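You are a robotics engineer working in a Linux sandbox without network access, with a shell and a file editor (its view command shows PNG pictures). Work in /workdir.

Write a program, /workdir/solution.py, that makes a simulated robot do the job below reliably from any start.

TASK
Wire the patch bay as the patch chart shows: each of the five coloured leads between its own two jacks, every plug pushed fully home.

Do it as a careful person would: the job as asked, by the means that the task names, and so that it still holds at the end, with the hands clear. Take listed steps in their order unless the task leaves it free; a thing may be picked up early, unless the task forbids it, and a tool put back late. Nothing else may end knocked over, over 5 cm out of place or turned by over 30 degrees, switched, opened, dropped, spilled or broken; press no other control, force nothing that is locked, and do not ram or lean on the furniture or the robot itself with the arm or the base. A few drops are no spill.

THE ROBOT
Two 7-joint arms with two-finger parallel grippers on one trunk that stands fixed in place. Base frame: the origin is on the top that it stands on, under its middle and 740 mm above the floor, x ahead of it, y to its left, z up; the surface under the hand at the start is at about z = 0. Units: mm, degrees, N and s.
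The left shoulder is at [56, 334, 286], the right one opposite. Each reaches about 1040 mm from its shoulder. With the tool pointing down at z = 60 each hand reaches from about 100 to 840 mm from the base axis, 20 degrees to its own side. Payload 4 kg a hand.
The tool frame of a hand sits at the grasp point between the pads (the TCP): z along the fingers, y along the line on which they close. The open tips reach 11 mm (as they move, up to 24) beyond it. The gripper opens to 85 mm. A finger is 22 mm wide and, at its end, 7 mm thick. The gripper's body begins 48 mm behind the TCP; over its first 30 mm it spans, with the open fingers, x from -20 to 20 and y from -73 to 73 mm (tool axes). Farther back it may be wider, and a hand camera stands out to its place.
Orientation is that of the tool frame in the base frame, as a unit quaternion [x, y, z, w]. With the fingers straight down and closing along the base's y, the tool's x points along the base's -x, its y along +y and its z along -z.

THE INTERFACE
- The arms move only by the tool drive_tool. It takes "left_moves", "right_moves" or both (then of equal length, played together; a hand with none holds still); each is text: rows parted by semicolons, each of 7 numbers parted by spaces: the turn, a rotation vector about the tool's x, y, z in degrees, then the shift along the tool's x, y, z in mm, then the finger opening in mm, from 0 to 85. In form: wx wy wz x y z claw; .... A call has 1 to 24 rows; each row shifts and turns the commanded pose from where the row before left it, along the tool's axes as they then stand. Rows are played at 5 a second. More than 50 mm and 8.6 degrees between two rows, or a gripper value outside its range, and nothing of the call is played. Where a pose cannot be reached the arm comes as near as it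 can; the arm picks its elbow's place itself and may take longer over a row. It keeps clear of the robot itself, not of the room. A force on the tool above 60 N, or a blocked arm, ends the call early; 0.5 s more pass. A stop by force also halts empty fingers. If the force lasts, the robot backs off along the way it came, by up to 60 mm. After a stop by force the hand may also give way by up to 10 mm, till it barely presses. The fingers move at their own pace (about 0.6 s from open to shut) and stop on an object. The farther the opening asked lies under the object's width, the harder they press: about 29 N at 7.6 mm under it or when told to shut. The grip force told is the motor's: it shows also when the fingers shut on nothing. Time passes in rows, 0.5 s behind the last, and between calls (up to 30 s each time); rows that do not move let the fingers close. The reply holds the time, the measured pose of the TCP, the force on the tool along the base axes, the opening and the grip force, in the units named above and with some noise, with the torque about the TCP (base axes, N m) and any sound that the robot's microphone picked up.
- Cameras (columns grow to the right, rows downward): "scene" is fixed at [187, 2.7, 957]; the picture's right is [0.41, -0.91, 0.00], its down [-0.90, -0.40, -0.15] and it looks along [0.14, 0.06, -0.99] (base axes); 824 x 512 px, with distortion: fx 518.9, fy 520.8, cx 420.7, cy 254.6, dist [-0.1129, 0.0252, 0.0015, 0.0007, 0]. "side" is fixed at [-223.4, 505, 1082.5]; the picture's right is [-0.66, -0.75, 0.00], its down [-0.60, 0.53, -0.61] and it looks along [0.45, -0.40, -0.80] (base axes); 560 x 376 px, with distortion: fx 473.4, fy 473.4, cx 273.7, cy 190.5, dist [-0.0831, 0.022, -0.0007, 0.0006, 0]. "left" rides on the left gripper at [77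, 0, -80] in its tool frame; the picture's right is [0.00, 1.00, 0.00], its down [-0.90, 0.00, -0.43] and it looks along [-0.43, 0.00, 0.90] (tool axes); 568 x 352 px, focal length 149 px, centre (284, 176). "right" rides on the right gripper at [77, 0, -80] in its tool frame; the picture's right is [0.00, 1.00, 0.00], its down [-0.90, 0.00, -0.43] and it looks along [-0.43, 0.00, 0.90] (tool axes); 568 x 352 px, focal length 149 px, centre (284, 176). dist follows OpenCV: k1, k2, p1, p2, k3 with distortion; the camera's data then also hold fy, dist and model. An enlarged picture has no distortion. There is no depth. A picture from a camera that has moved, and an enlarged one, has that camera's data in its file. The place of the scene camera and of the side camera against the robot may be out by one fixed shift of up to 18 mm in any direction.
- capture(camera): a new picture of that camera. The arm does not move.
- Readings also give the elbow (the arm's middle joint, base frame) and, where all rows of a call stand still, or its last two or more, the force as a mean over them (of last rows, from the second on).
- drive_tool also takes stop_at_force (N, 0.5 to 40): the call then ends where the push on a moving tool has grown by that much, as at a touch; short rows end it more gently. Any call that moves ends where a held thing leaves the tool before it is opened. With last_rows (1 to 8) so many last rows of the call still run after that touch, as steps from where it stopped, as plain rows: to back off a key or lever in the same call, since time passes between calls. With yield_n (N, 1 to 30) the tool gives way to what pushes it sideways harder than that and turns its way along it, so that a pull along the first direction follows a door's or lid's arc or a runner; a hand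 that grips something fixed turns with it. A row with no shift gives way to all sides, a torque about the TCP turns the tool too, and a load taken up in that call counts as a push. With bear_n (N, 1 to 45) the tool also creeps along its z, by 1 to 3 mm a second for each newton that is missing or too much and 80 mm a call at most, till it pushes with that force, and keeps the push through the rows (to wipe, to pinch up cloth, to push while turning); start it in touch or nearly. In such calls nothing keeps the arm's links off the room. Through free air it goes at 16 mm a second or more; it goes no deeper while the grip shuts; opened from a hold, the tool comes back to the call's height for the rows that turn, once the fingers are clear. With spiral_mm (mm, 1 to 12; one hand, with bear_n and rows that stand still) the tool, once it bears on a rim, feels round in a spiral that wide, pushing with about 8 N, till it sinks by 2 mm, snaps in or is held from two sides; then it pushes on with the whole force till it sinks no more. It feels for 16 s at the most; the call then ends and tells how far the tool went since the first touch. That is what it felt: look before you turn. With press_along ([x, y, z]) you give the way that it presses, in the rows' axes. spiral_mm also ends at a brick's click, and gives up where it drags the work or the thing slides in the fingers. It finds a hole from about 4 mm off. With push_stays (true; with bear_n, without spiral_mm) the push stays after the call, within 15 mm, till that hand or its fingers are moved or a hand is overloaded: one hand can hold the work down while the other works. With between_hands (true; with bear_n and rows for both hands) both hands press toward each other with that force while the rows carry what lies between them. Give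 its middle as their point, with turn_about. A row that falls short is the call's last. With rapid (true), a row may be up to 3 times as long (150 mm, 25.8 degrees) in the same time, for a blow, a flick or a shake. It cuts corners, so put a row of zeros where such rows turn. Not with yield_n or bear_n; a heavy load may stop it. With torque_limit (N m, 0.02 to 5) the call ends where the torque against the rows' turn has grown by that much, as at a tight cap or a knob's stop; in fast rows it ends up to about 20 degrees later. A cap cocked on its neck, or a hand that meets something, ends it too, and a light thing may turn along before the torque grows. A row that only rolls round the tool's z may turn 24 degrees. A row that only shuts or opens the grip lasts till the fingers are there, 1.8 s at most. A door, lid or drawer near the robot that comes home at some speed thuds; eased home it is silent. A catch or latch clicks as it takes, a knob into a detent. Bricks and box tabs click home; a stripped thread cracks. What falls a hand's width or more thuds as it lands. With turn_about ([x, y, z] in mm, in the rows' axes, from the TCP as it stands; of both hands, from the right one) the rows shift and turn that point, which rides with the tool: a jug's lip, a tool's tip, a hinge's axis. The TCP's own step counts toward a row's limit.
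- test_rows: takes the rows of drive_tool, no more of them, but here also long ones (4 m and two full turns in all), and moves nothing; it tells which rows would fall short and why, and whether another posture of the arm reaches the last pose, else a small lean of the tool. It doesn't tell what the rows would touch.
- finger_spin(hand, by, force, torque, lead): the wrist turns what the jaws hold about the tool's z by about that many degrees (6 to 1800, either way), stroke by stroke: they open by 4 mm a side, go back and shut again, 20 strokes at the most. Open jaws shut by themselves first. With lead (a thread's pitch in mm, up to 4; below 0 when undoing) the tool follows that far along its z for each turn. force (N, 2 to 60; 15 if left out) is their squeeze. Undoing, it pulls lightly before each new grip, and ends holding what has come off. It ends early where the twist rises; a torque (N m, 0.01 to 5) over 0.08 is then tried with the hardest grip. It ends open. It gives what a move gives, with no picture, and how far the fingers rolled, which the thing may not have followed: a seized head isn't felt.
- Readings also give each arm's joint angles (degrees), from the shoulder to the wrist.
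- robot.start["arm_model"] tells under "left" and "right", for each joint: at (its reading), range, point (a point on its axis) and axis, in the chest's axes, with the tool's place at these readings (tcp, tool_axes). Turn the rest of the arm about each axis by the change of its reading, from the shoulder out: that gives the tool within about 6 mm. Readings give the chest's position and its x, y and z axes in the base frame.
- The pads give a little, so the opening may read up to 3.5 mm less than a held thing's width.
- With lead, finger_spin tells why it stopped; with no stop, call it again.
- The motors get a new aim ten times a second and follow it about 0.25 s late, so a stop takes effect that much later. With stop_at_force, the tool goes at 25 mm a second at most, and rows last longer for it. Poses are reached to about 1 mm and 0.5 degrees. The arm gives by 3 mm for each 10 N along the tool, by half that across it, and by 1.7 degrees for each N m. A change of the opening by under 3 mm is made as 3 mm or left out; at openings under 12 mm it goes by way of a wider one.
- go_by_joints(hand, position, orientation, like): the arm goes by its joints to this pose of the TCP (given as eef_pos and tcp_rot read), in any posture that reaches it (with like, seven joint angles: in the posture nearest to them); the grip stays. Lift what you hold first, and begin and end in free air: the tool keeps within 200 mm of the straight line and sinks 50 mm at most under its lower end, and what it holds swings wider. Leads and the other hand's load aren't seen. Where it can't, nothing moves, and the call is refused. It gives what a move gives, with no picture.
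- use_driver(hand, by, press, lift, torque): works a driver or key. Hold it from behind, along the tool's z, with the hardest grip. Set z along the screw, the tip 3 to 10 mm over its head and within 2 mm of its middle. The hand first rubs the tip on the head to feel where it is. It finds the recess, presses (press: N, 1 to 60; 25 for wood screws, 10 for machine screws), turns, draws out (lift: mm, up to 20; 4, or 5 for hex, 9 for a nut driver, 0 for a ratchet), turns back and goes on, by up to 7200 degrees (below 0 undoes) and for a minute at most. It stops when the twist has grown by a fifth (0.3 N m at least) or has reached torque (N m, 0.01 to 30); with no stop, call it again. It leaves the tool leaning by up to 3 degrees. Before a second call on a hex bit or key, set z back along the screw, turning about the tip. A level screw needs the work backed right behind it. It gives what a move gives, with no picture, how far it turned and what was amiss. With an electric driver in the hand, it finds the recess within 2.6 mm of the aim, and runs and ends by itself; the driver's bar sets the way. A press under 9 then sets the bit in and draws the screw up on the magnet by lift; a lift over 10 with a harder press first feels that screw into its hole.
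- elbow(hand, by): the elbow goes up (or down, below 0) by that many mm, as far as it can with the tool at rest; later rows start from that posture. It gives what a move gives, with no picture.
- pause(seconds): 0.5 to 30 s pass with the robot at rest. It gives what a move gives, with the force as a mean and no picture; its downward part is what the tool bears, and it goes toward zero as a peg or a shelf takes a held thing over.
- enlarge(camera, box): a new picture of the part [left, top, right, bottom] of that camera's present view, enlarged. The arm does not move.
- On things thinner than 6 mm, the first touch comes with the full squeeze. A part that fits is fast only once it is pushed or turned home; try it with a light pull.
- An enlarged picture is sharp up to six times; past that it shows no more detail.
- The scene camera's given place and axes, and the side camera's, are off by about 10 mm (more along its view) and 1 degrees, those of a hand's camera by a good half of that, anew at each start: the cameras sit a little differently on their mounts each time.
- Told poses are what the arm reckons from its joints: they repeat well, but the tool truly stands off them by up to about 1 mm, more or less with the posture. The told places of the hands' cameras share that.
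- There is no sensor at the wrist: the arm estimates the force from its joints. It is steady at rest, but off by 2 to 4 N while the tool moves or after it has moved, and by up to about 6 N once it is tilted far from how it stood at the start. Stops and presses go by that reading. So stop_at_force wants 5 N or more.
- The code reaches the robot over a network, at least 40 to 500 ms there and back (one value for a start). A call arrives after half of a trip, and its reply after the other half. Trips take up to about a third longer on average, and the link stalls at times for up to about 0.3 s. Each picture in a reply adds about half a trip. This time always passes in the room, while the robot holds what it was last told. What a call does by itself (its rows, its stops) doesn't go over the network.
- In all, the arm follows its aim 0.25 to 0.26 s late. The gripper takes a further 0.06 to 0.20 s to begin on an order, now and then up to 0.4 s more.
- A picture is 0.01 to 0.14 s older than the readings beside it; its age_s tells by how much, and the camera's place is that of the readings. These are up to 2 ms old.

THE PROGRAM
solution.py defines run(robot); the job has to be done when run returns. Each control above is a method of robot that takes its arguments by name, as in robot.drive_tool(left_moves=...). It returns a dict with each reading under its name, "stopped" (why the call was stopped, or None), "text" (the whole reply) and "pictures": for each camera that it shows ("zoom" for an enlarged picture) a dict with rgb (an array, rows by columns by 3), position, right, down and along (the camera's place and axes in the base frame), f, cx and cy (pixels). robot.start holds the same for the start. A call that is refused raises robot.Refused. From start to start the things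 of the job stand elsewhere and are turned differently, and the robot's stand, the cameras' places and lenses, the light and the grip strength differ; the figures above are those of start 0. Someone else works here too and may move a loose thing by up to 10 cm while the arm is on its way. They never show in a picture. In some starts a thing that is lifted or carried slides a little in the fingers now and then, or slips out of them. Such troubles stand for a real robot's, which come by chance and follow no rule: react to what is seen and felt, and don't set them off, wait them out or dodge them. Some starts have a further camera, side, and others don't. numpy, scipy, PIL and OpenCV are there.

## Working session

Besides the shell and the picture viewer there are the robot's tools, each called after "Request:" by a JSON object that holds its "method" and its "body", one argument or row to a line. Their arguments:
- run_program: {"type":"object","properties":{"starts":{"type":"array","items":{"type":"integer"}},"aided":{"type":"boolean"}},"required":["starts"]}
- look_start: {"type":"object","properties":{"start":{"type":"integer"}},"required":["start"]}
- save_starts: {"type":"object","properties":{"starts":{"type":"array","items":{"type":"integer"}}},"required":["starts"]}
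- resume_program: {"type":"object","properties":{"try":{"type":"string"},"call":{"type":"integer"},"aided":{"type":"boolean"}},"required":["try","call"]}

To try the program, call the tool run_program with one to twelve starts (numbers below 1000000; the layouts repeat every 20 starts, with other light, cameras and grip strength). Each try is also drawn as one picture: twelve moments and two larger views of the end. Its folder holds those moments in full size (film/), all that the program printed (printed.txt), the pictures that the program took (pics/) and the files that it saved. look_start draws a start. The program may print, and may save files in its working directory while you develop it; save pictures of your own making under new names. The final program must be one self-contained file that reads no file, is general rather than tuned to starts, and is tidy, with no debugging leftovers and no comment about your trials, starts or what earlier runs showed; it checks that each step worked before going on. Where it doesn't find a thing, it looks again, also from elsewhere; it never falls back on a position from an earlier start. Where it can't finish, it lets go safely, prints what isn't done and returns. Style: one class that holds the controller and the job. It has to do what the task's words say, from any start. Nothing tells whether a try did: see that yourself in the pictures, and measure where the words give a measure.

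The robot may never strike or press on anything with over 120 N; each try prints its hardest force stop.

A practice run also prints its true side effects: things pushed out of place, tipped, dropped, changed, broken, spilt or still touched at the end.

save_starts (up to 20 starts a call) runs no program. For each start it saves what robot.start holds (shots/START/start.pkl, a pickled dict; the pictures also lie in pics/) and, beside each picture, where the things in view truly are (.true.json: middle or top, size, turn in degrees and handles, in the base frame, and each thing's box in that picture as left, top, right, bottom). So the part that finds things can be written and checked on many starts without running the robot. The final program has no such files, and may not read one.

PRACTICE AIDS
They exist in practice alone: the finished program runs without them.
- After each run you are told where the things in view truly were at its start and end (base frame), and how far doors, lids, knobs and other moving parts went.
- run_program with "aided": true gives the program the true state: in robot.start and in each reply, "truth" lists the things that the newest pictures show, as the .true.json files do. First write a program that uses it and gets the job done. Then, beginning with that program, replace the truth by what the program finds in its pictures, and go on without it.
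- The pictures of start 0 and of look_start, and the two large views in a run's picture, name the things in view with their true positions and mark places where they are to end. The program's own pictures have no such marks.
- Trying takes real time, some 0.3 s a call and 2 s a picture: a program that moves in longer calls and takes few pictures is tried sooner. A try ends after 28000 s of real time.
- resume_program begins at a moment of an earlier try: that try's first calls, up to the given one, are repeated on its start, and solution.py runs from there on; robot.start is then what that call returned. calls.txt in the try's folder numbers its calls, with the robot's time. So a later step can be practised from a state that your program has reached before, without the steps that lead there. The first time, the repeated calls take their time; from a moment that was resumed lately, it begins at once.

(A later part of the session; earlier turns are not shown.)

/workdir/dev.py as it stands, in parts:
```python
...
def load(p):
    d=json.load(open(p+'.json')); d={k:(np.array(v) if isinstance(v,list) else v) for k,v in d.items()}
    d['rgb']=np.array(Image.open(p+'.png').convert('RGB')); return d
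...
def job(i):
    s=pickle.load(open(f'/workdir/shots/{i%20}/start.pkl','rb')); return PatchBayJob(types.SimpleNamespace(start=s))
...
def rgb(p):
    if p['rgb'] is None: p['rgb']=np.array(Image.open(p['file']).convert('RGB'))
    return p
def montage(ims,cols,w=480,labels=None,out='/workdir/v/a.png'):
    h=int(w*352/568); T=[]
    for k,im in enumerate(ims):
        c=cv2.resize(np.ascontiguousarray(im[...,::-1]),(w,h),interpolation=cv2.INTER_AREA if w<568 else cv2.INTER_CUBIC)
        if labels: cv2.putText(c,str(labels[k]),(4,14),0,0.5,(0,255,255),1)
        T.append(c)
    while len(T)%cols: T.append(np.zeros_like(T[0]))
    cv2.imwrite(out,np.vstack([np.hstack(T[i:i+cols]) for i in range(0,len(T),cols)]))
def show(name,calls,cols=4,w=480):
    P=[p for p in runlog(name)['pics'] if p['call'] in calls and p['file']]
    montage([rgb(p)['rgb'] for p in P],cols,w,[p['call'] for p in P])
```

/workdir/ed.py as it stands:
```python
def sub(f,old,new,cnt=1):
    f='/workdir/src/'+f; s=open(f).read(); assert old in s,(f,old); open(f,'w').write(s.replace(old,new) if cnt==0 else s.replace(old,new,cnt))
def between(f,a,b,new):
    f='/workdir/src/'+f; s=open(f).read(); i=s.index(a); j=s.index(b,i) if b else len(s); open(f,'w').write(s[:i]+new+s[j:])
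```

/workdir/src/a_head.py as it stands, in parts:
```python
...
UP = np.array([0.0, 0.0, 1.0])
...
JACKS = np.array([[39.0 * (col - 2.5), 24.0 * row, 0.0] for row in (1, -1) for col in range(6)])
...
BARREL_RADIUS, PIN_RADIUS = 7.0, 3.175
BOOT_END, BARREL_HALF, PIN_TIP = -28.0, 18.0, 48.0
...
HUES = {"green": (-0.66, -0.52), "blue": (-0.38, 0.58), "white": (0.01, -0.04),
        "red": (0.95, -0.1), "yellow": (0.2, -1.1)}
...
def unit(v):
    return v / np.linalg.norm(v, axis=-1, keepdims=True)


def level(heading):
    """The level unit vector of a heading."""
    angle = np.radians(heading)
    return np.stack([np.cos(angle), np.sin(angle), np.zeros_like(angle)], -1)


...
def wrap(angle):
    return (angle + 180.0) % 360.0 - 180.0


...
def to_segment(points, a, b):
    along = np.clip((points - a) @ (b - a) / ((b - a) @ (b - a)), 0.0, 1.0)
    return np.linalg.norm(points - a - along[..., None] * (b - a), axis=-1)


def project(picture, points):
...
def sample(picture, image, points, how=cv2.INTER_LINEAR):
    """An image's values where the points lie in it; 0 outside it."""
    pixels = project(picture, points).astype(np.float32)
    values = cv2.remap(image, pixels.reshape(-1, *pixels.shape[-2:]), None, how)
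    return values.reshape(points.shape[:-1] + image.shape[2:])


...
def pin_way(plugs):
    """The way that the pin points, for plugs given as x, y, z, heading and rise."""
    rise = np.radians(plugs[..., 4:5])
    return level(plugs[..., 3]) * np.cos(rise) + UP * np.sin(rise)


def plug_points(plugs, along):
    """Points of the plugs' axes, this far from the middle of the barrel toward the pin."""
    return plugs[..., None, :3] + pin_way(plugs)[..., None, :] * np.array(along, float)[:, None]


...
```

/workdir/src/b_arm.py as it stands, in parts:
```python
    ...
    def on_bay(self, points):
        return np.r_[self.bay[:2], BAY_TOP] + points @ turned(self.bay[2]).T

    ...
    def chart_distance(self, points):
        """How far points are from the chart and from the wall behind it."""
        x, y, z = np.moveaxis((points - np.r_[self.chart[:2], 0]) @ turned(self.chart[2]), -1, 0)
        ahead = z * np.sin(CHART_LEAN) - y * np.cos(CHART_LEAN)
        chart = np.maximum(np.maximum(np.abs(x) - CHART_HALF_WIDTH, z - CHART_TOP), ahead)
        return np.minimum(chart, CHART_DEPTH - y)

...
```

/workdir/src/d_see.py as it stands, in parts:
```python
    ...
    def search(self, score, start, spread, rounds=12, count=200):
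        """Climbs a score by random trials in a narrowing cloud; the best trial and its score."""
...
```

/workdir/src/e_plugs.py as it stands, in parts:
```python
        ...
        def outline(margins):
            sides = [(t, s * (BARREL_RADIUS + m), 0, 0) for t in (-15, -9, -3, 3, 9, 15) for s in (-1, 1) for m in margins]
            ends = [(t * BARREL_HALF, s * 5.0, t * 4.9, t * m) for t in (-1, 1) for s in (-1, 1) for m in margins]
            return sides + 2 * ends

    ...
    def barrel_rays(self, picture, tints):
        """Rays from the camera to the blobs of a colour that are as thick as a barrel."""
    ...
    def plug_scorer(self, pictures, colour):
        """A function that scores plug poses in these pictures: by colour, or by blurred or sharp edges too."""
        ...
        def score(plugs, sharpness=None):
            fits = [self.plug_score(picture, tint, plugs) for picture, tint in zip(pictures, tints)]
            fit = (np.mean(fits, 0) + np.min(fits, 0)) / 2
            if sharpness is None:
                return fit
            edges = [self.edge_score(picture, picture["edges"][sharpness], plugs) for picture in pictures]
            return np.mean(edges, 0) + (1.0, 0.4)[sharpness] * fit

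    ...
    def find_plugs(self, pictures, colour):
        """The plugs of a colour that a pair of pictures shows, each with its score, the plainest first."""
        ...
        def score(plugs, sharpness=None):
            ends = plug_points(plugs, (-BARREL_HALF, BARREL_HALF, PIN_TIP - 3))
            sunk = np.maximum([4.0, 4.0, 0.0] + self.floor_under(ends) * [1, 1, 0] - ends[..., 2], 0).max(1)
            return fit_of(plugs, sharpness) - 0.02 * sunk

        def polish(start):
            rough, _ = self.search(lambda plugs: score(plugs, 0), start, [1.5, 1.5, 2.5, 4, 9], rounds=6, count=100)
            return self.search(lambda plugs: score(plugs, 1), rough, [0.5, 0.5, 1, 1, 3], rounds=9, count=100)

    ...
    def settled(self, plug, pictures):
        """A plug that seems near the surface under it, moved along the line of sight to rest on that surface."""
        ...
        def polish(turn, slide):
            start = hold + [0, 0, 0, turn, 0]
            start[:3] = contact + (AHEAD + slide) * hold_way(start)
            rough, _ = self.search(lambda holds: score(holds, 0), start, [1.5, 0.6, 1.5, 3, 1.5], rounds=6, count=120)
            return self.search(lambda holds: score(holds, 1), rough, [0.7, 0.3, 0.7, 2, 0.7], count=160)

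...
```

```bash
cd /workdir && python - <<'E'
from ed import *
between('e_plugs.py','        def outline(margins):','    @staticmethod\n    def edge_map','''        def side(sign, margins):
            return [(t, sign * (BARREL_RADIUS + m), 0, 0) for t in (-15, -9, -3, 3, 9, 15) for m in margins]

        def ends(margins):
            return [(t * BARREL_HALF, s * 5.0, t * 4.9, t * m) for t in (-1, 1) for s in (-1, 1) for m in margins]

        def mean_at(spots):
            return sample(picture, tints, middle[:, None] + np.array(spots, float) @ frame).mean(1)

        inner, outer = (-0.6, -2.0, -5.0), (0.6, 2.0, 4.5)
        inside, beyond = mean_at(side(-1, inner) + side(1, inner) + 2 * ends(inner)), mean_at(ends(outer))
        beside = np.sort([mean_at(side(sign, outer))[:, 0] for sign in (-1, 1)], 0)     # its twin may lie on one side
        boot, pin = (mean_at([(t * end, 0, 0, 0) for t in (21, 23, 25)]) for end in (-1, 1))
        return inside[:, 0] - 0.5 * beyond[:, 0] - [0.4, 0.1] @ beside + 0.2 * (boot[:, 1] - pin[:, 1])

''')
between('e_plugs.py','        heights, headings, rises = (x.ravel()','    def open_jacks','''        def plug_on(origin, ray):
            trials = np.column_stack([origin + np.outer((heights - origin[2]) / ray[2], ray), headings, rises])
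            beside = trials[heights == heights[0]]
            offsets = np.pad(np.cross(UP, level(beside[:, 3])), ((0, 0), (0, 2))) * BARREL_RADIUS
            trials = np.vstack([trials, beside + offsets, beside - offsets])
            for plug, _, _ in found:
                trials = trials[np.linalg.norm(np.cross(trials[:, :3] - origin, unit(plug[:3] - origin)), axis=1) > 11]
            scores = score(trials) - 0.001 * np.abs(trials[:, 4]) if len(trials) else [0.0]
            if max(scores) < 0.3:
                return False
            plug, fit = self.search(score, trials[np.argmax(scores)], [3, 3, 3, 8, 10], rounds=6, count=100)
            if fit < 0.5 or self.chart_distance(plug[:3]) < 5:
                return False
            tilts = (0, -25, -50, -75) if plug[2] > 18 else (0,)
            plug, edges = max((polish(np.r_[plug[:3], plug[3] + turn, tilt]) for turn in (0, 180) for tilt in tilts),
                              key=lambda pair: pair[1])
            if any(np.linalg.norm(plug[:3] - other[:3]) < 11 for other, _, _ in found):
                return False
            found.append((plug, fit_of(plug[None])[0], edges))
            return True

        heights, headings, rises = (x.ravel() for x in np.meshgrid(
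            np.r_[7.0, 14:130:8], np.arange(0, 360, 20.0), [0, -30, 30, -60, -85]))
        found = []
        for picture, tint in zip(pictures, tints):
            for ray in self.barrel_rays(picture, tint):
                if plug_on(picture["position"], ray):
                    plug_on(picture["position"], ray)
        return sorted(found, key=lambda each: -each[1])

''')
E
cat > t_det.py <<'E'
from dev import *
from multiprocessing import Pool
cv2.setNumThreads(1)
S=pickle.load(open('pairs.pkl','rb'))
def work(i):
    s=S[i]; J=job(int(s['name'].split('start')[1])); J.bay=s['bay']; J.chart=s['chart']; J.wiring=s['wiring']
    pics=[dict(rgb(s['a'])),dict(rgb(s['b']))]; out=[]; t0=time.time()
    for k in HUES:
        T=[t for t in s['true'] if t['name']==k+' plug']; hit=set()
        for p,f,e in J.find_plugs(pics,k):
            c=p[:3]+10*pin_way(p); j=min(range(len(T)),key=lambda j:np.linalg.norm(T[j]['centre']-c),default=None)
            d=np.linalg.norm(T[j]['centre']-c) if T else 999
            if d<25: hit.add(j)
            out.append(dict(i=i,k=k,p=p,f=f,e=e,d=d,t=T[j] if T else None))
        for j,t in enumerate(T):
            px=np.array([project(p,np.array(t['centre']))/[568,352] for p in pics])
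            if j not in hit and np.all((px>.08)&(px<.92)): out.append(dict(i=i,k=k,p=None,t=t))
    s['a']['rgb']=s['b']['rgb']=None
    return out,time.time()-t0
if __name__=='__main__':
    idx=[i for i,s in enumerate(S) if not (s['name']=='014_start3' and s['b']['call']>470 and i%4)]
    with Pool(2) as P: R=P.map(work,idx)
    print('time',np.mean([r[1] for r in R])); pickle.dump([o for r in R for o in r[0]],open('det.pkl','wb'))
E
OMP_NUM_THREADS=1 OPENBLAS_NUM_THREADS=1 python t_det.py
cat > t_det2.py <<'E'
from dev import *
S=pickle.load(open('pairs.pkl','rb')); D=pickle.load(open('det.pkl','rb'))
def seated(t): return t and abs(t['centre'][2]-60.5)<1.6 and t.get('tilt',0)<4
good=[d for d in D if d['p'] is not None and d['d']<8 and not seated(d['t'])]
for k in HUES: 
    g=[d for d in good if d['k']==k]; print(k,len(g),'fit',np.percentile([d['f'] for d in g],[0,5,25,50]),'edge',np.percentile([d['e'] for d in g],[0,5,25,50]),'d',np.percentile([d['d'] for d in g],[50,90]))
for d in D:
    s=S[d['i']]
    if d['p'] is None:
        if not seated(d['t']): print('MISS',d['i'],s['name'],s['b']['call'],d['k'],d['t']['centre'],d['t'].get('tilt'))
    elif (d['d']>=8 and d['f']>.55) or (d['f']<.72 and d['d']<8 and not seated(d['t'])): print('BAD ' if d['d']>=8 else 'weak',d['i'],s['name'],s['b']['call'],d['k'],d['p'].round(),'f %.2f e %.2f d %.0f'%(d['f'],d['e'],d['d']),'seated' if seated(d['t']) and d['d']<25 else '')
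E
python t_det2.py
```

```text
time 7.9506152744950915
green 55 fit [0.35 0.7  0.96 1.01] edge [0.86 1.22 1.59 1.66] d [2.07 3.45]
blue 31 fit [0.67 0.74 0.89 0.99] edge [1.67 1.69 1.76 1.86] d [2.4  3.41]
white 72 fit [0.6  0.69 0.9  0.99] edge [1.04 1.48 1.87 2.04] d [1.97 3.49]
red 43 fit [0.49 0.71 1.03 1.07] edge [0.85 0.94 1.65 1.72] d [2.07 3.72]
yellow 59 fit [0.49 0.62 0.89 0.94] edge [0.64 0.77 1.62 1.8 ] d [2.13 5.  ]
BAD  0 011_start0 27 white [276. -35.  73. 114. -66.] f 0.63 e 1.77 d 199 
BAD  1 011_start0 32 white [515. 164.  11. 263.   5.] f 0.78 e 1.13 d 342 
BAD  4 011_start0 77 green [325.  15.  58. 213. -50.] f 0.78 e 0.92 d 12 seated
BAD  7 011_start0 121 white [389. -25. 104. 170. -42.] f 0.64 e 1.02 d 281 
BAD  11 011_start0 176 green [532. 144.  66. 404. -43.] f 0.57 e 1.38 d 252 
BAD  11 011_start0 176 white [166.  60.  16. 240.  36.] f 0.70 e 0.92 d 18 
BAD  13 011_start0 200 blue [286.  24. 118. 129. -73.] f 0.56 e 1.13 d 48 
weak 13 011_start0 200 white [192.  43.   7. 424.  -1.] f 0.60 e 1.56 d 1 
BAD  14 011_start0 205 white [104. -69.  40. 213. -62.] f 0.65 e 1.09 d 18 
BAD  14 011_start0 205 white [192.  43.   6. 244.   4.] f 0.64 e 1.64 d 20 
BAD  14 011_start0 205 white [196.  41.  22.  77. -30.] f 0.63 e 1.47 d 11 
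BAD  15 011_start0 210 white [103. -72.  35. 107. -48.] f 1.00 e 1.35 d 14 
BAD  15 011_start0 210 white [ 202. -101.   50.   34.  -53.] f 0.64 e 1.88 d 123 
BAD  16 011_start0 215 green [261. -57.  79. 508. -94.] f 0.65 e 1.29 d 9 seated
BAD  16 011_start0 215 blue [293.  26.  91.  67. -51.] f 0.55 e 1.14 d 22 seated
BAD  16 011_start0 215 white [231. -23.  66.  85. -67.] f 0.58 e 1.76 d 93 
BAD  16 011_start0 215 white [189.  35.  31.  60.  -8.] f 0.56 e 1.27 d 24 
BAD  17 011_start0 220 green [134. -36.  56. 117. -81.] f 0.71 e 0.94 d 131 
BAD  17 011_start0 220 yellow [ 77. -62.  45. 122. -91.] f 0.56 e 0.92 d 26 
MISS 17 011_start0 220 yellow [76.0, -59.0, 9.0] 94
BAD  18 011_start0 229 yellow [ 75. -56.  36. 232. -88.] f 0.68 e 0.76 d 18 
BAD  19 011_start0 237 white [156. -63.  77. -15. -82.] f 0.64 e 0.92 d 79 
BAD  19 011_start0 237 white [167. -62.  49. 334. -45.] f 0.58 e 0.84 d 84 
BAD  19 011_start0 237 yellow [ 75. -56.  37. 442. -89.] f 0.62 e 0.69 d 20 
BAD  20 011_start0 245 white [156. -58.  64.  66. -79.] f 0.75 e 1.08 d 73 
weak 24 011_start0 296 white [177.  40.   6.  86.  -6.] f 0.71 e 1.58 d 3 
BAD  24 011_start0 296 white [173. -66.  68. 167. -76.] f 0.62 e 1.61 d 87 
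BAD  24 011_start0 296 white [ 201. -101.   67.   23.  -99.] f 0.60 e 1.59 d 121 
BAD  26 011_start0 314 blue [290.  31.  86. 223. -67.] f 0.55 e 1.49 d 17 seated
BAD  26 011_start0 314 red [320.  27.  83.  -6. -38.] f 0.58 e 0.92 d 191 
BAD  26 011_start0 314 red [283.  67.  73. 196. -60.] f 0.57 e 0.82 d 134 
BAD  28 011_start0 336 white [518. 175.  17. 372. -23.] f 0.55 e 0.92 d 371 
BAD  28 011_start0 336 red [566. 133.  98.  -2. -46.] f 0.59 e 1.32 d 355 
BAD  28 011_start0 336 yellow [557. 141.  86. 224.  46.] f 0.60 e 1.40 d 509 
MISS 28 011_start0 336 yellow [74.0, -52.0, 7.0] 90
weak 30 011_start3 32 green [411.  11.   6. 264.  -7.] f 0.49 e 0.86 d 2 
BAD  32 011_start3 59 green [223. 150.  79. 141. -56.] f 0.68 e 0.95 d 136 
BAD  33 011_start3 64 blue [ 157. -236.    6.  410.   22.] f 0.75 e 1.16 d 26 
MISS 33 011_start3 64 blue [144.0, -191.0, 7.0] 90
weak 33 011_start3 64 yellow [ 260. -174.   11.  181.    2.] f 0.49 e 1.29 d 6 
MISS 33 011_start3 64 yellow [248.0, -136.0, 7.0] 90
BAD  34 011_start3 117 green [264.  29. 100. 324. -70.] f 0.61 e 1.40 d 31 
weak 34 011_start3 117 white [215. 218.   7. 182.  -5.] f 0.69 e 1.47 d 1 
BAD  34 011_start3 117 white [ 205.  133.   66.  313. -112.] f 0.65 e 1.54 d 95 
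weak 39 011_start3 158 white [212. 257.   7. 185.   0.] f 0.63 e 1.04 d 3 
weak 41 011_start3 176 white [210. 258.   6. 188.   4.] f 0.69 e 1.21 d 1 
weak 43 011_start3 194 white [210. 256.  10. 196.  18.] f 0.67 e 1.17 d 7 
BAD  47 011_start3 245 white [216.  14.  74. 118. -76.] f 0.62 e 1.41 d 209 
BAD  49 011_start3 282 red [249. 336.  20.  -9.  64.] f 0.60 e 0.79 d 24 
weak 49 011_start3 282 red [259. 298.   4. 546.   0.] f 0.59 e 1.03 d 3 
BAD  50 011_start3 299 white [ 215.   66.   77.  460. -108.] f 0.56 e 1.30 d 228 
BAD  52 011_start3 332 blue [259.  67.  93. 314. -79.] f 0.61 e 1.31 d 24 seated
BAD  54 011_start3 354 white [ 217.   62.   67.  379. -114.] f 0.59 e 1.51 d 187 
BAD  56 011_start3 374 blue [257. 111. 127. 510. -72.] f 0.57 e 0.83 d 74 
MISS 57 011_start3 380 white [283.0, 253.0, 10.0] 97
BAD  58 011_start3 397 blue [259.  68.  95. 306. -74.] f 0.67 e 1.16 d 26 
BAD  58 011_start3 397 white [217.  62.  67. 196. -68.] f 0.61 e 1.51 d 186 
BAD  60 011_start3 417 blue [258.  69.  91. 457.  70.] f 0.61 e 1.22 d 41 
BAD  60 011_start3 417 blue [209.  99.  79. 251. -84.] f 0.57 e 1.43 d 9 seated
weak 60 011_start3 417 red [261. 299.   4. 188.  -1.] f 0.49 e 0.88 d 3 
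weak 62 014_start0 43 green [439.   6.   6. 273.  -7.] f 0.62 e 0.87 d 3 
BAD  64 014_start0 72 white [283.  13.  81. 129. -81.] f 0.64 e 1.59 d 174 
BAD  64 014_start0 72 white [195. 148.  20. 321.  62.] f 0.63 e 1.29 d 38 
BAD  64 014_start0 72 red [564. 140. 107. 239.  31.] f 0.56 e 1.51 d 353 
BAD  64 014_start0 72 yellow [557. 142.  88. 242.  31.] f 0.56 e 1.41 d 482 
MISS 65 014_start0 77 yellow [161.0, -132.0, 7.0] 90
weak 69 014_start0 275 blue [275.  91.  87. 447. -93.] f 0.70 e 1.75 d 6 
MISS 70 014_start0 280 blue [387.0, 113.0, 24.0] 54
BAD  70 014_start0 280 white [353. -70.  84. 519. -41.] f 0.78 e 1.18 d 275 
BAD  70 014_start0 280 white [245.  38. 113. 241.   8.] f 0.61 e 0.97 d 163 
BAD  70 014_start0 280 white [280.  71. 101. 277.  -6.] f 0.56 e 1.23 d 165 
BAD  74 014_start0 492 green [323.  19.  81. 217. -82.] f 0.61 e 1.25 d 12 seated
BAD  74 014_start0 492 blue [273.  93.  97. 232. -68.] f 0.61 e 1.03 d 27 
BAD  76 014_start0 503 blue [276.  93.  75. 532. -94.] f 0.74 e 1.40 d 8 seated
BAD  76 014_start0 503 white [284. -63.  73. 204. -66.] f 0.64 e 1.58 d 12 seated
BAD  77 014_start0 508 green [327.  18.  76. 355. -28.] f 0.60 e 1.39 d 13 seated
BAD  77 014_start0 508 white [273.  12.  73. 190.  60.] f 0.57 e 2.13 d 81 
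BAD  80 014_start0 571 blue [298. 183.  61. 281. -73.] f 0.58 e 1.35 d 93 
BAD  80 014_start0 571 white [257. 138.  72. -31. -59.] f 0.60 e 1.09 d 67 
BAD  80 014_start0 571 white [ 81. 307.  18. 275.   5.] f 0.58 e 0.62 d 311 
weak 86 014_start3 56 green [410.  14.   6. 262.  -3.] f 0.35 e 1.04 d 4 
BAD  88 014_start3 71 white [495. -70.   5. 269.   1.] f 0.60 e 0.65 d 416 
MISS 90 014_start3 97 yellow [248.0, -136.0, 7.0] 90
MISS 91 014_start3 108 yellow [248.0, -136.0, 7.0] 90
MISS 92 014_start3 114 blue [144.0, -191.0, 7.0] 90
MISS 92 014_start3 114 yellow [248.0, -136.0, 7.0] 90
MISS 92 014_start3 114 yellow [246.0, -175.0, 7.0] 90
weak 94 014_start3 156 blue [ 280. -104.   38.  240.  -50.] f 0.67 e 1.70 d 1 
weak 96 014_start3 218 red [254. 296.   9. 191.  24.] f 0.70 e 0.93 d 7 
BAD  100 014_start3 338 green [182. 155.  94. 240. -61.] f 0.64 e 1.14 d 101 
BAD  100 014_start3 338 green [220. 108. 119. 251. -62.] f 0.62 e 1.25 d 68 
BAD  101 014_start3 344 red [274. 133.  95. 338.  10.] f 0.65 e 0.90 d 53 
BAD  102 014_start3 405 green [206.  59.  69. 175. -68.] f 0.61 e 1.61 d 9 seated
BAD  102 014_start3 405 white [280. -45.  67. 253. -69.] f 0.65 e 1.47 d 53 
weak 104 014_start3 434 yellow [ 242. -164.    4.  266.    0.] f 0.52 e 0.64 d 5 
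MISS 104 014_start3 434 yellow [247.0, -159.0, 7.0] 90
BAD  105 014_start3 442 blue [214.  -8. 129. 280.  46.] f 0.70 e 1.09 d 119 
BAD  105 014_start3 442 yellow [ 245. -167.   16.  266.   41.] f 0.72 e 0.80 d 16 
BAD  105 014_start3 442 yellow [ 267. -167.    5.  449.   -2.] f 0.59 e 0.86 d 20 
BAD  106 014_start3 447 green [263.  28.  81. 304. -79.] f 0.69 e 1.48 d 12 seated
weak 106 014_start3 447 yellow [ 246. -169.    6.  267.   -7.] f 0.63 e 0.78 d 5 
MISS 106 014_start3 447 yellow [247.0, -159.0, 7.0] 90
BAD  107 014_start3 452 yellow [ 268. -164.   11.  263.  -14.] f 0.77 e 0.91 d 21 
BAD  109 014_start3 462 green [221.  70.  97. 231. -48.] f 0.65 e 1.66 d 31 
BAD  109 014_start3 462 green [525. 241.  54. 310. -42.] f 0.56 e 1.51 d 339 
weak 110 014_start3 467 yellow [ 246. -164.    6.  266.   -1.] f 0.52 e 0.76 d 2 
MISS 110 014_start3 467 yellow [247.0, -159.0, 7.0] 90
BAD  112 014_start3 479 red [231. 148. 104. 347. -40.] f 0.64 e 1.45 d 39 
BAD  120 014_start3 527 green [169. 128.  88.  19. -64.] f 0.59 e 1.29 d 82 
MISS 120 014_start3 527 yellow [247.0, -159.0, 7.0] 90
BAD  128 014_start3 573 white [  86. -361.  104.  226.  -69.] f 0.57 e 0.64 d 341 
BAD  128 014_start3 573 yellow [ 268. -167.    6.  270.   -6.] f 0.69 e 0.81 d 22 
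weak 128 014_start3 573 yellow [ 246. -169.   10.  266.   19.] f 0.64 e 0.73 d 7 
```

```bash
cd /workdir && cat > t_dbg.py <<'E'
from dev import *
S=pickle.load(open('pairs.pkl','rb')); ims=[]; lab=[]
for arg in sys.argv[1:]:
    i,k=arg.split(':'); s=S[int(i)]; J=job(int(s['name'].split('start')[1])); J.bay=s['bay']; J.chart=s['chart']; J.wiring=s['wiring']
    pics=[dict(rgb(s['a'])),dict(rgb(s['b']))]
    F=J.find_plugs(pics,k); fit_of,tints=J.plug_scorer(pics,k)
    print(arg,[(p.round(1).tolist(),round(float(f),2),round(float(e),2)) for p,f,e in F])
    for t in s['true']:
        if t['name']==k+' plug':
            best=None
            for turn in (90,-90):
                p=np.r_[t['centre'],t['yaw']+turn,t.get('tilt',90)-90]; p[:3]-=10*pin_way(p)
                q,e=J.search(lambda x:fit_of(x,0),p,[2,2,2,3,3]); q,e=J.search(lambda x:fit_of(x,1),q,[1,1,1,2,2])
                if best is None or e>best[1]: best=(q,e)
            print('    from truth',t['centre'],best[0].round(1),'f %.2f e %.2f'%(fit_of(best[0][None])[0],best[1]))
    for p,t in zip(pics,tints):
        im=p['rgb'].copy()
        for q,f,e in F:
            a=project(p,plug_points(q,(-18,18,48))).round().astype(int); cv2.line(im,tuple(a[0]),tuple(a[2]),(255,0,255),1); cv2.circle(im,tuple(a[2]),2,(0,255,255),-1)
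        for r in J.barrel_rays(p,t): cv2.circle(im,tuple(project(p,p['position']+100*r).round().astype(int)),3,(0,0,255),-1)
        ims+=[im,(np.dstack([t[...,0],t[...,0],t[...,1]])*255).astype(np.uint8)]; lab+=[arg,'']
montage(ims,4,480,lab)
E
python t_dbg.py 104:yellow 105:yellow 106:yellow 70:blue 57:white
```

```text
104:yellow [([255.8, -176.2, 5.5, 177.3, 0.1], 1.01, 1.93), ([242.3, -164.2, 4.0, 266.4, 0.0], 0.52, 0.64)]
    from truth [247.0, -159.0, 7.0] [ 257.3 -158.2    6.  -173.6   -0.2] f 1.03 e 2.00
    from truth [246.0, -175.0, 7.0] [ 255.8 -176.2    5.5 -182.7    0.1] f 1.01 e 1.93
105:yellow [([254.7, -176.5, 5.2, 178.2, 0.2], 0.92, 1.99), ([266.8, -167.2, 5.7, 268.8, 5.5], 0.71, 0.88), ([244.4, -165.3, 6.6, 447.4, -8.2], 0.54, 0.77)]
    from truth [247.0, -159.0, 7.0] [ 256.  -158.2    4.4 -172.7    6. ] f 0.91 e 2.02
    from truth [246.0, -175.0, 7.0] [ 254.8 -176.4    5.3 -181.8    0.2] f 0.92 e 1.99
106:yellow [([246.1, -160.8, 13.1, 266.3, -16.9], 0.6, 0.82)]
    from truth [247.0, -159.0, 7.0] [ 257.9 -160.2    1.  -174.3    1.2] f 0.87 e 2.02
    from truth [246.0, -175.0, 7.0] [ 256.9 -179.2   -0.3 -181.4   -3.2] f 0.88 e 1.80
70:blue [([273.1, 90.8, 91.4, 358.4, -96.4], 0.96, 1.82)]
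    from truth [272.0, 92.0, 82.0] [272.9  90.9  92.1 121.9 -91.2] f 0.89 e 1.74
    from truth [387.0, 113.0, 24.0] [376.9 110.5  38.   48.9 -20.3] f 0.14 e 0.87
57:white [([360.9, 278.7, 8.8, 72.9, -1.8], 1.07, 2.11), ([311.6, 240.0, 44.8, 230.5, -100.5], 0.41, 0.95)]
    from truth [362.0, 288.0, 8.0] [ 360.9  278.7    8.8 -287.1   -1.8] f 1.07 e 2.11
    from truth [283.0, 253.0, 10.0] [294.5 250.2   9.1 166.    8.2] f 0.72 e 1.50
```

View /workdir/v/a.png

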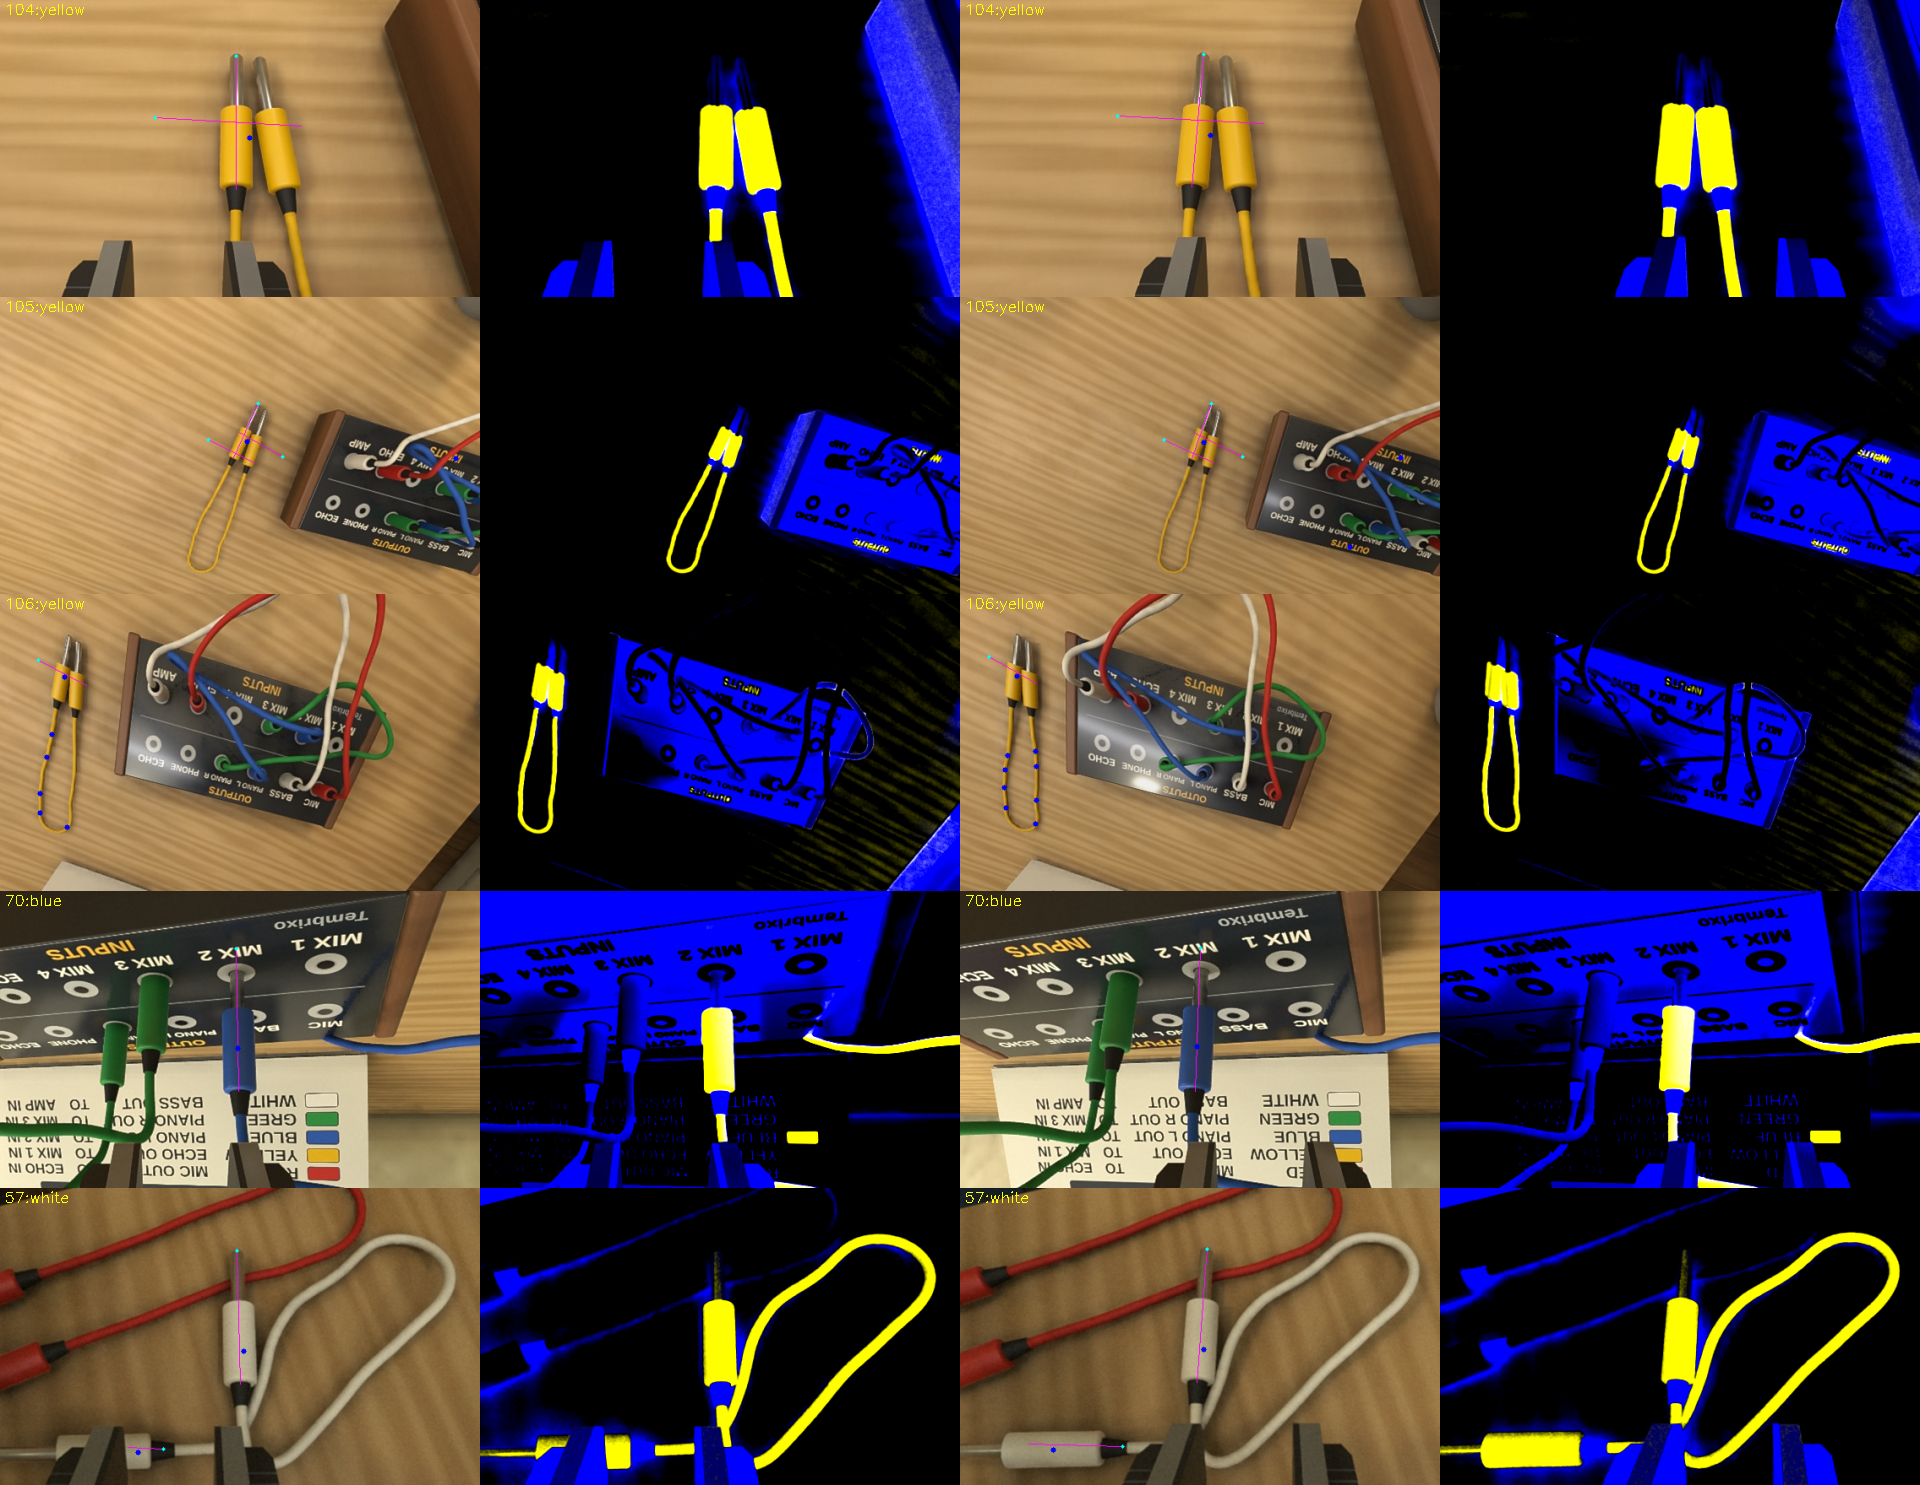

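```bash
cd /workdir && python - <<'E'
from ed import *
between('e_plugs.py','        def plug_on(origin, ray):','    def settled','''        def rough_fit(origin, ray):
            """The best fit on or right beside a ray that is none of the plugs known so far."""
            trials = np.column_stack([origin + np.outer((heights - origin[2]) / ray[2], ray), headings, rises])
            flat = trials[heights == heights[0]]
            aside = np.pad(np.cross(UP, level(flat[:, 3])), ((0, 0), (0, 2))) * BARREL_RADIUS
            trials = np.vstack([trials, flat + aside, flat - aside])
            for plug in known:
                trials = trials[np.linalg.norm(np.cross(trials[:, :3] - origin, unit(plug[:3] - origin)), axis=1) > 11]
            scores = score(trials) - 0.001 * np.abs(trials[:, 4]) if len(trials) else np.zeros(1)
            best = (None, 0.0)
            for _ in range(4):
                if scores.max() > 0.35 and best[1] < 0.8:
                    start = trials[np.argmax(scores)]
                    best = max(best, self.search(score, start, [3, 3, 3, 8, 10], rounds=6, count=80), key=lambda pair: pair[1])
                    scores[np.abs(wrap(trials[:, 3] - start[3])) < 45] = 0.0
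            return best

        def is_new(plug):
            return self.chart_distance(plug[:3]) > 5 and all(
                to_segment(plug_points(plug, (-8, 0, 8)), *plug_points(other, (-45, BARREL_HALF))).min() > 10 for other in known)

        heights, headings, rises = (x.ravel() for x in np.meshgrid(
            np.r_[7.0, 14:130:8], np.arange(0, 360, 20.0), [0, -30, 30, -60, -85]))
        known = [self.seated_plug(jack) for jack in self.seated]
        found = []
        for picture, tint in zip(pictures, tints):
            for ray in self.barrel_rays(picture, tint):
                for _ in range(2):
                    plug, fit = rough_fit(picture["position"], ray)
                    if fit < 0.6 or not is_new(plug):
                        break
                    tilts = (0, -25, -50, -75) if plug[2] > 18 else (0,)
                    plug, edges = max((polish(np.r_[plug[:3], plug[3] + turn, tilt]) for turn in (0, 180) for tilt in tilts),
                                      key=lambda pair: pair[1])
                    if is_new(plug):
                        known.append(plug)
                        found.append((plug, fit_of(plug[None])[0], edges))
        return sorted(found, key=lambda each: -each[1])

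    def seated_plug(self, jack):
        return np.r_[self.on_bay(JACKS[jack]) + UP * BARREL_HALF, 0.0, -90.0]

    def open_jacks(self, colour):
        return [jack for jack in self.wiring[colour] if jack not in self.seated]

    def loose_plugs(self, pictures, colour):
        """The plugs of a colour that show plainly in a pair of pictures and are not seated."""
        plugs = [plug for plug, fit, edges in self.find_plugs(pictures, colour) if fit > 0.68 and edges > 1.35]
        return [self.settled(plug, pictures) for plug in plugs[:len(self.open_jacks(colour))]]

''')
E
python - <<'E'
import re
s=open('/workdir/t_det.py').read()
s=s.replace("    pics=[dict(","    J.seated={int(np.argmin(np.linalg.norm(J.on_bay(JACKS)[:,:2]-t['centre'][:2],axis=1))):t['name'][:-5] for t in s['true'] if abs(t['centre'][2]-60.5)<1.6 and t.get('tilt',0)<4}\n    pics=[dict(")
s=s.replace("    for k in HUES:\n","    for k in [k for k in HUES if list(J.seated.values()).count(k)<2]:\n")
open('/workdir/t_det.py','w').write(s)
s=open('/workdir/t_det2.py').read()
s=s.replace("(d['d']>=8 and d['f']>.55) or (d['f']<.72 and","(d['d']>=8 and d['f']>.64) or ((d['f']<.72 or d['e']<1.4) and")
open('/workdir/t_det2.py','w').write(s)
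E
OMP_NUM_THREADS=1 OPENBLAS_NUM_THREADS=1 python t_det.py; python t_det2.py; python -c "
from dev import *
show('014_start0',[594,596,597,604,605,607,610,611,621,623,626,628])"
```

```text
time 3.055819770385479
green 54 fit [0.56 0.8  0.96 1.01] edge [0.83 1.44 1.59 1.66] d [2.11 3.84]
blue 31 fit [0.67 0.75 0.89 0.99] edge [1.67 1.69 1.77 1.86] d [2.4 3.4]
white 74 fit [0.65 0.7  0.9  0.98] edge [1.07 1.38 1.86 2.03] d [1.98 3.4 ]
red 40 fit [0.73 0.97 1.05 1.07] edge [0.85 1.61 1.66 1.73] d [1.93 3.28]
yellow 57 fit [0.47 0.77 0.9  0.95] edge [0.79 1.23 1.64 1.81] d [2.13 4.83]
BAD  1 011_start0 32 white [516. 164.   9. 262.   6.] f 0.80 e 1.15 d 343 
weak 3 011_start0 72 yellow [141. -95.   7. 220.   1.] f 0.82 e 1.38 d 2 
weak 11 011_start0 176 white [160.  60.   7. 226.   3.] f 0.70 e 1.23 d 2 
MISS 13 011_start0 200 white [197.0, 52.0, 7.0] 90
BAD  15 011_start0 210 white [ 203. -100.   48.   34.  -53.] f 0.66 e 1.84 d 124 
MISS 16 011_start0 215 yellow [76.0, -59.0, 9.0] 94
MISS 17 011_start0 220 yellow [76.0, -59.0, 9.0] 94
MISS 18 011_start0 229 yellow [75.0, -54.0, 8.0] 93
BAD  19 011_start0 237 white [172. -62.  46.  38. -65.] f 0.65 e 1.11 d 85 
BAD  19 011_start0 237 yellow [ 74. -55.  22. 237.  85.] f 0.67 e 0.97 d 26 
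MISS 19 011_start0 237 yellow [75.0, -53.0, 7.0] 91
BAD  20 011_start0 245 white [154. -61.  70. 251. -93.] f 0.71 e 1.04 d 73 
weak 24 011_start0 296 white [178.  40.  11.  88. -11.] f 0.72 e 1.56 d 2 
MISS 28 011_start0 336 yellow [74.0, -52.0, 7.0] 90
BAD  32 011_start3 59 green [223. 150.  79. 141. -56.] f 0.68 e 0.95 d 136 
MISS 33 011_start3 64 blue [144.0, -191.0, 7.0] 90
MISS 33 011_start3 64 yellow [248.0, -136.0, 7.0] 90
MISS 33 011_start3 64 yellow [246.0, -175.0, 7.0] 90
weak 34 011_start3 117 white [215. 218.   7. 182.  -4.] f 0.69 e 1.47 d 1 
weak 39 011_start3 158 white [210. 259.   4. 185.  -0.] f 0.65 e 1.07 d 3 
weak 41 011_start3 176 white [210. 258.   5. 188.   5.] f 0.69 e 1.22 d 1 
weak 43 011_start3 194 white [209. 257.   8. 193.  13.] f 0.67 e 1.17 d 4 
MISS 49 011_start3 282 red [249.0, 296.0, 7.0] 90
BAD  52 011_start3 332 white [218.  64.  75. 205. -64.] f 0.68 e 1.55 d 177 
weak 57 011_start3 380 red [261. 297.   8. 191.   5.] f 0.73 e 0.85 d 3 
BAD  60 011_start3 417 red [253. 289.  19. 306.  55.] f 0.67 e 0.91 d 24 
weak 60 011_start3 417 yellow [ 259. -138.    5.  177.    1.] f 0.74 e 0.99 d 2 
weak 62 014_start0 43 green [435.  11.  12. 272. -10.] f 0.56 e 0.83 d 6 
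MISS 65 014_start0 77 yellow [161.0, -132.0, 7.0] 90
weak 69 014_start0 275 blue [274.  91.  87. 435. -93.] f 0.72 e 1.77 d 5 
MISS 70 014_start0 280 blue [387.0, 113.0, 24.0] 54
weak 85 014_start3 51 green [410.  11.   4. 257.  -0.] f 0.69 e 1.28 d 4 
weak 86 014_start3 56 green [414.  11.   5. 259.   2.] f 0.56 e 0.97 d 3 
MISS 90 014_start3 97 yellow [248.0, -136.0, 7.0] 90
MISS 91 014_start3 108 yellow [248.0, -136.0, 7.0] 90
MISS 92 014_start3 114 blue [144.0, -191.0, 7.0] 90
MISS 92 014_start3 114 yellow [248.0, -136.0, 7.0] 90
MISS 92 014_start3 114 yellow [246.0, -175.0, 7.0] 90
weak 94 014_start3 156 blue [ 280. -104.   38.  240.  -50.] f 0.67 e 1.70 d 1 
BAD  96 014_start3 218 red [254. 295.  11. 191.  23.] f 0.68 e 0.94 d 9 
weak 97 014_start3 246 yellow [ 258. -157.    7.  185.    2.] f 0.83 e 1.29 d 2 
MISS 104 014_start3 434 yellow [247.0, -159.0, 7.0] 90
BAD  105 014_start3 442 yellow [ 245. -168.   16.  267.   38.] f 0.73 e 0.80 d 15 
MISS 105 014_start3 442 yellow [247.0, -159.0, 7.0] 90
weak 106 014_start3 447 yellow [ 246. -162.    7.  447.    9.] f 0.47 e 0.79 d 7 
MISS 106 014_start3 447 yellow [246.0, -175.0, 7.0] 90
weak 107 014_start3 452 yellow [ 248. -163.   13.  261.  -17.] f 0.67 e 0.84 d 4 
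MISS 110 014_start3 467 yellow [247.0, -159.0, 7.0] 90
MISS 120 014_start3 527 yellow [247.0, -159.0, 7.0] 90
```

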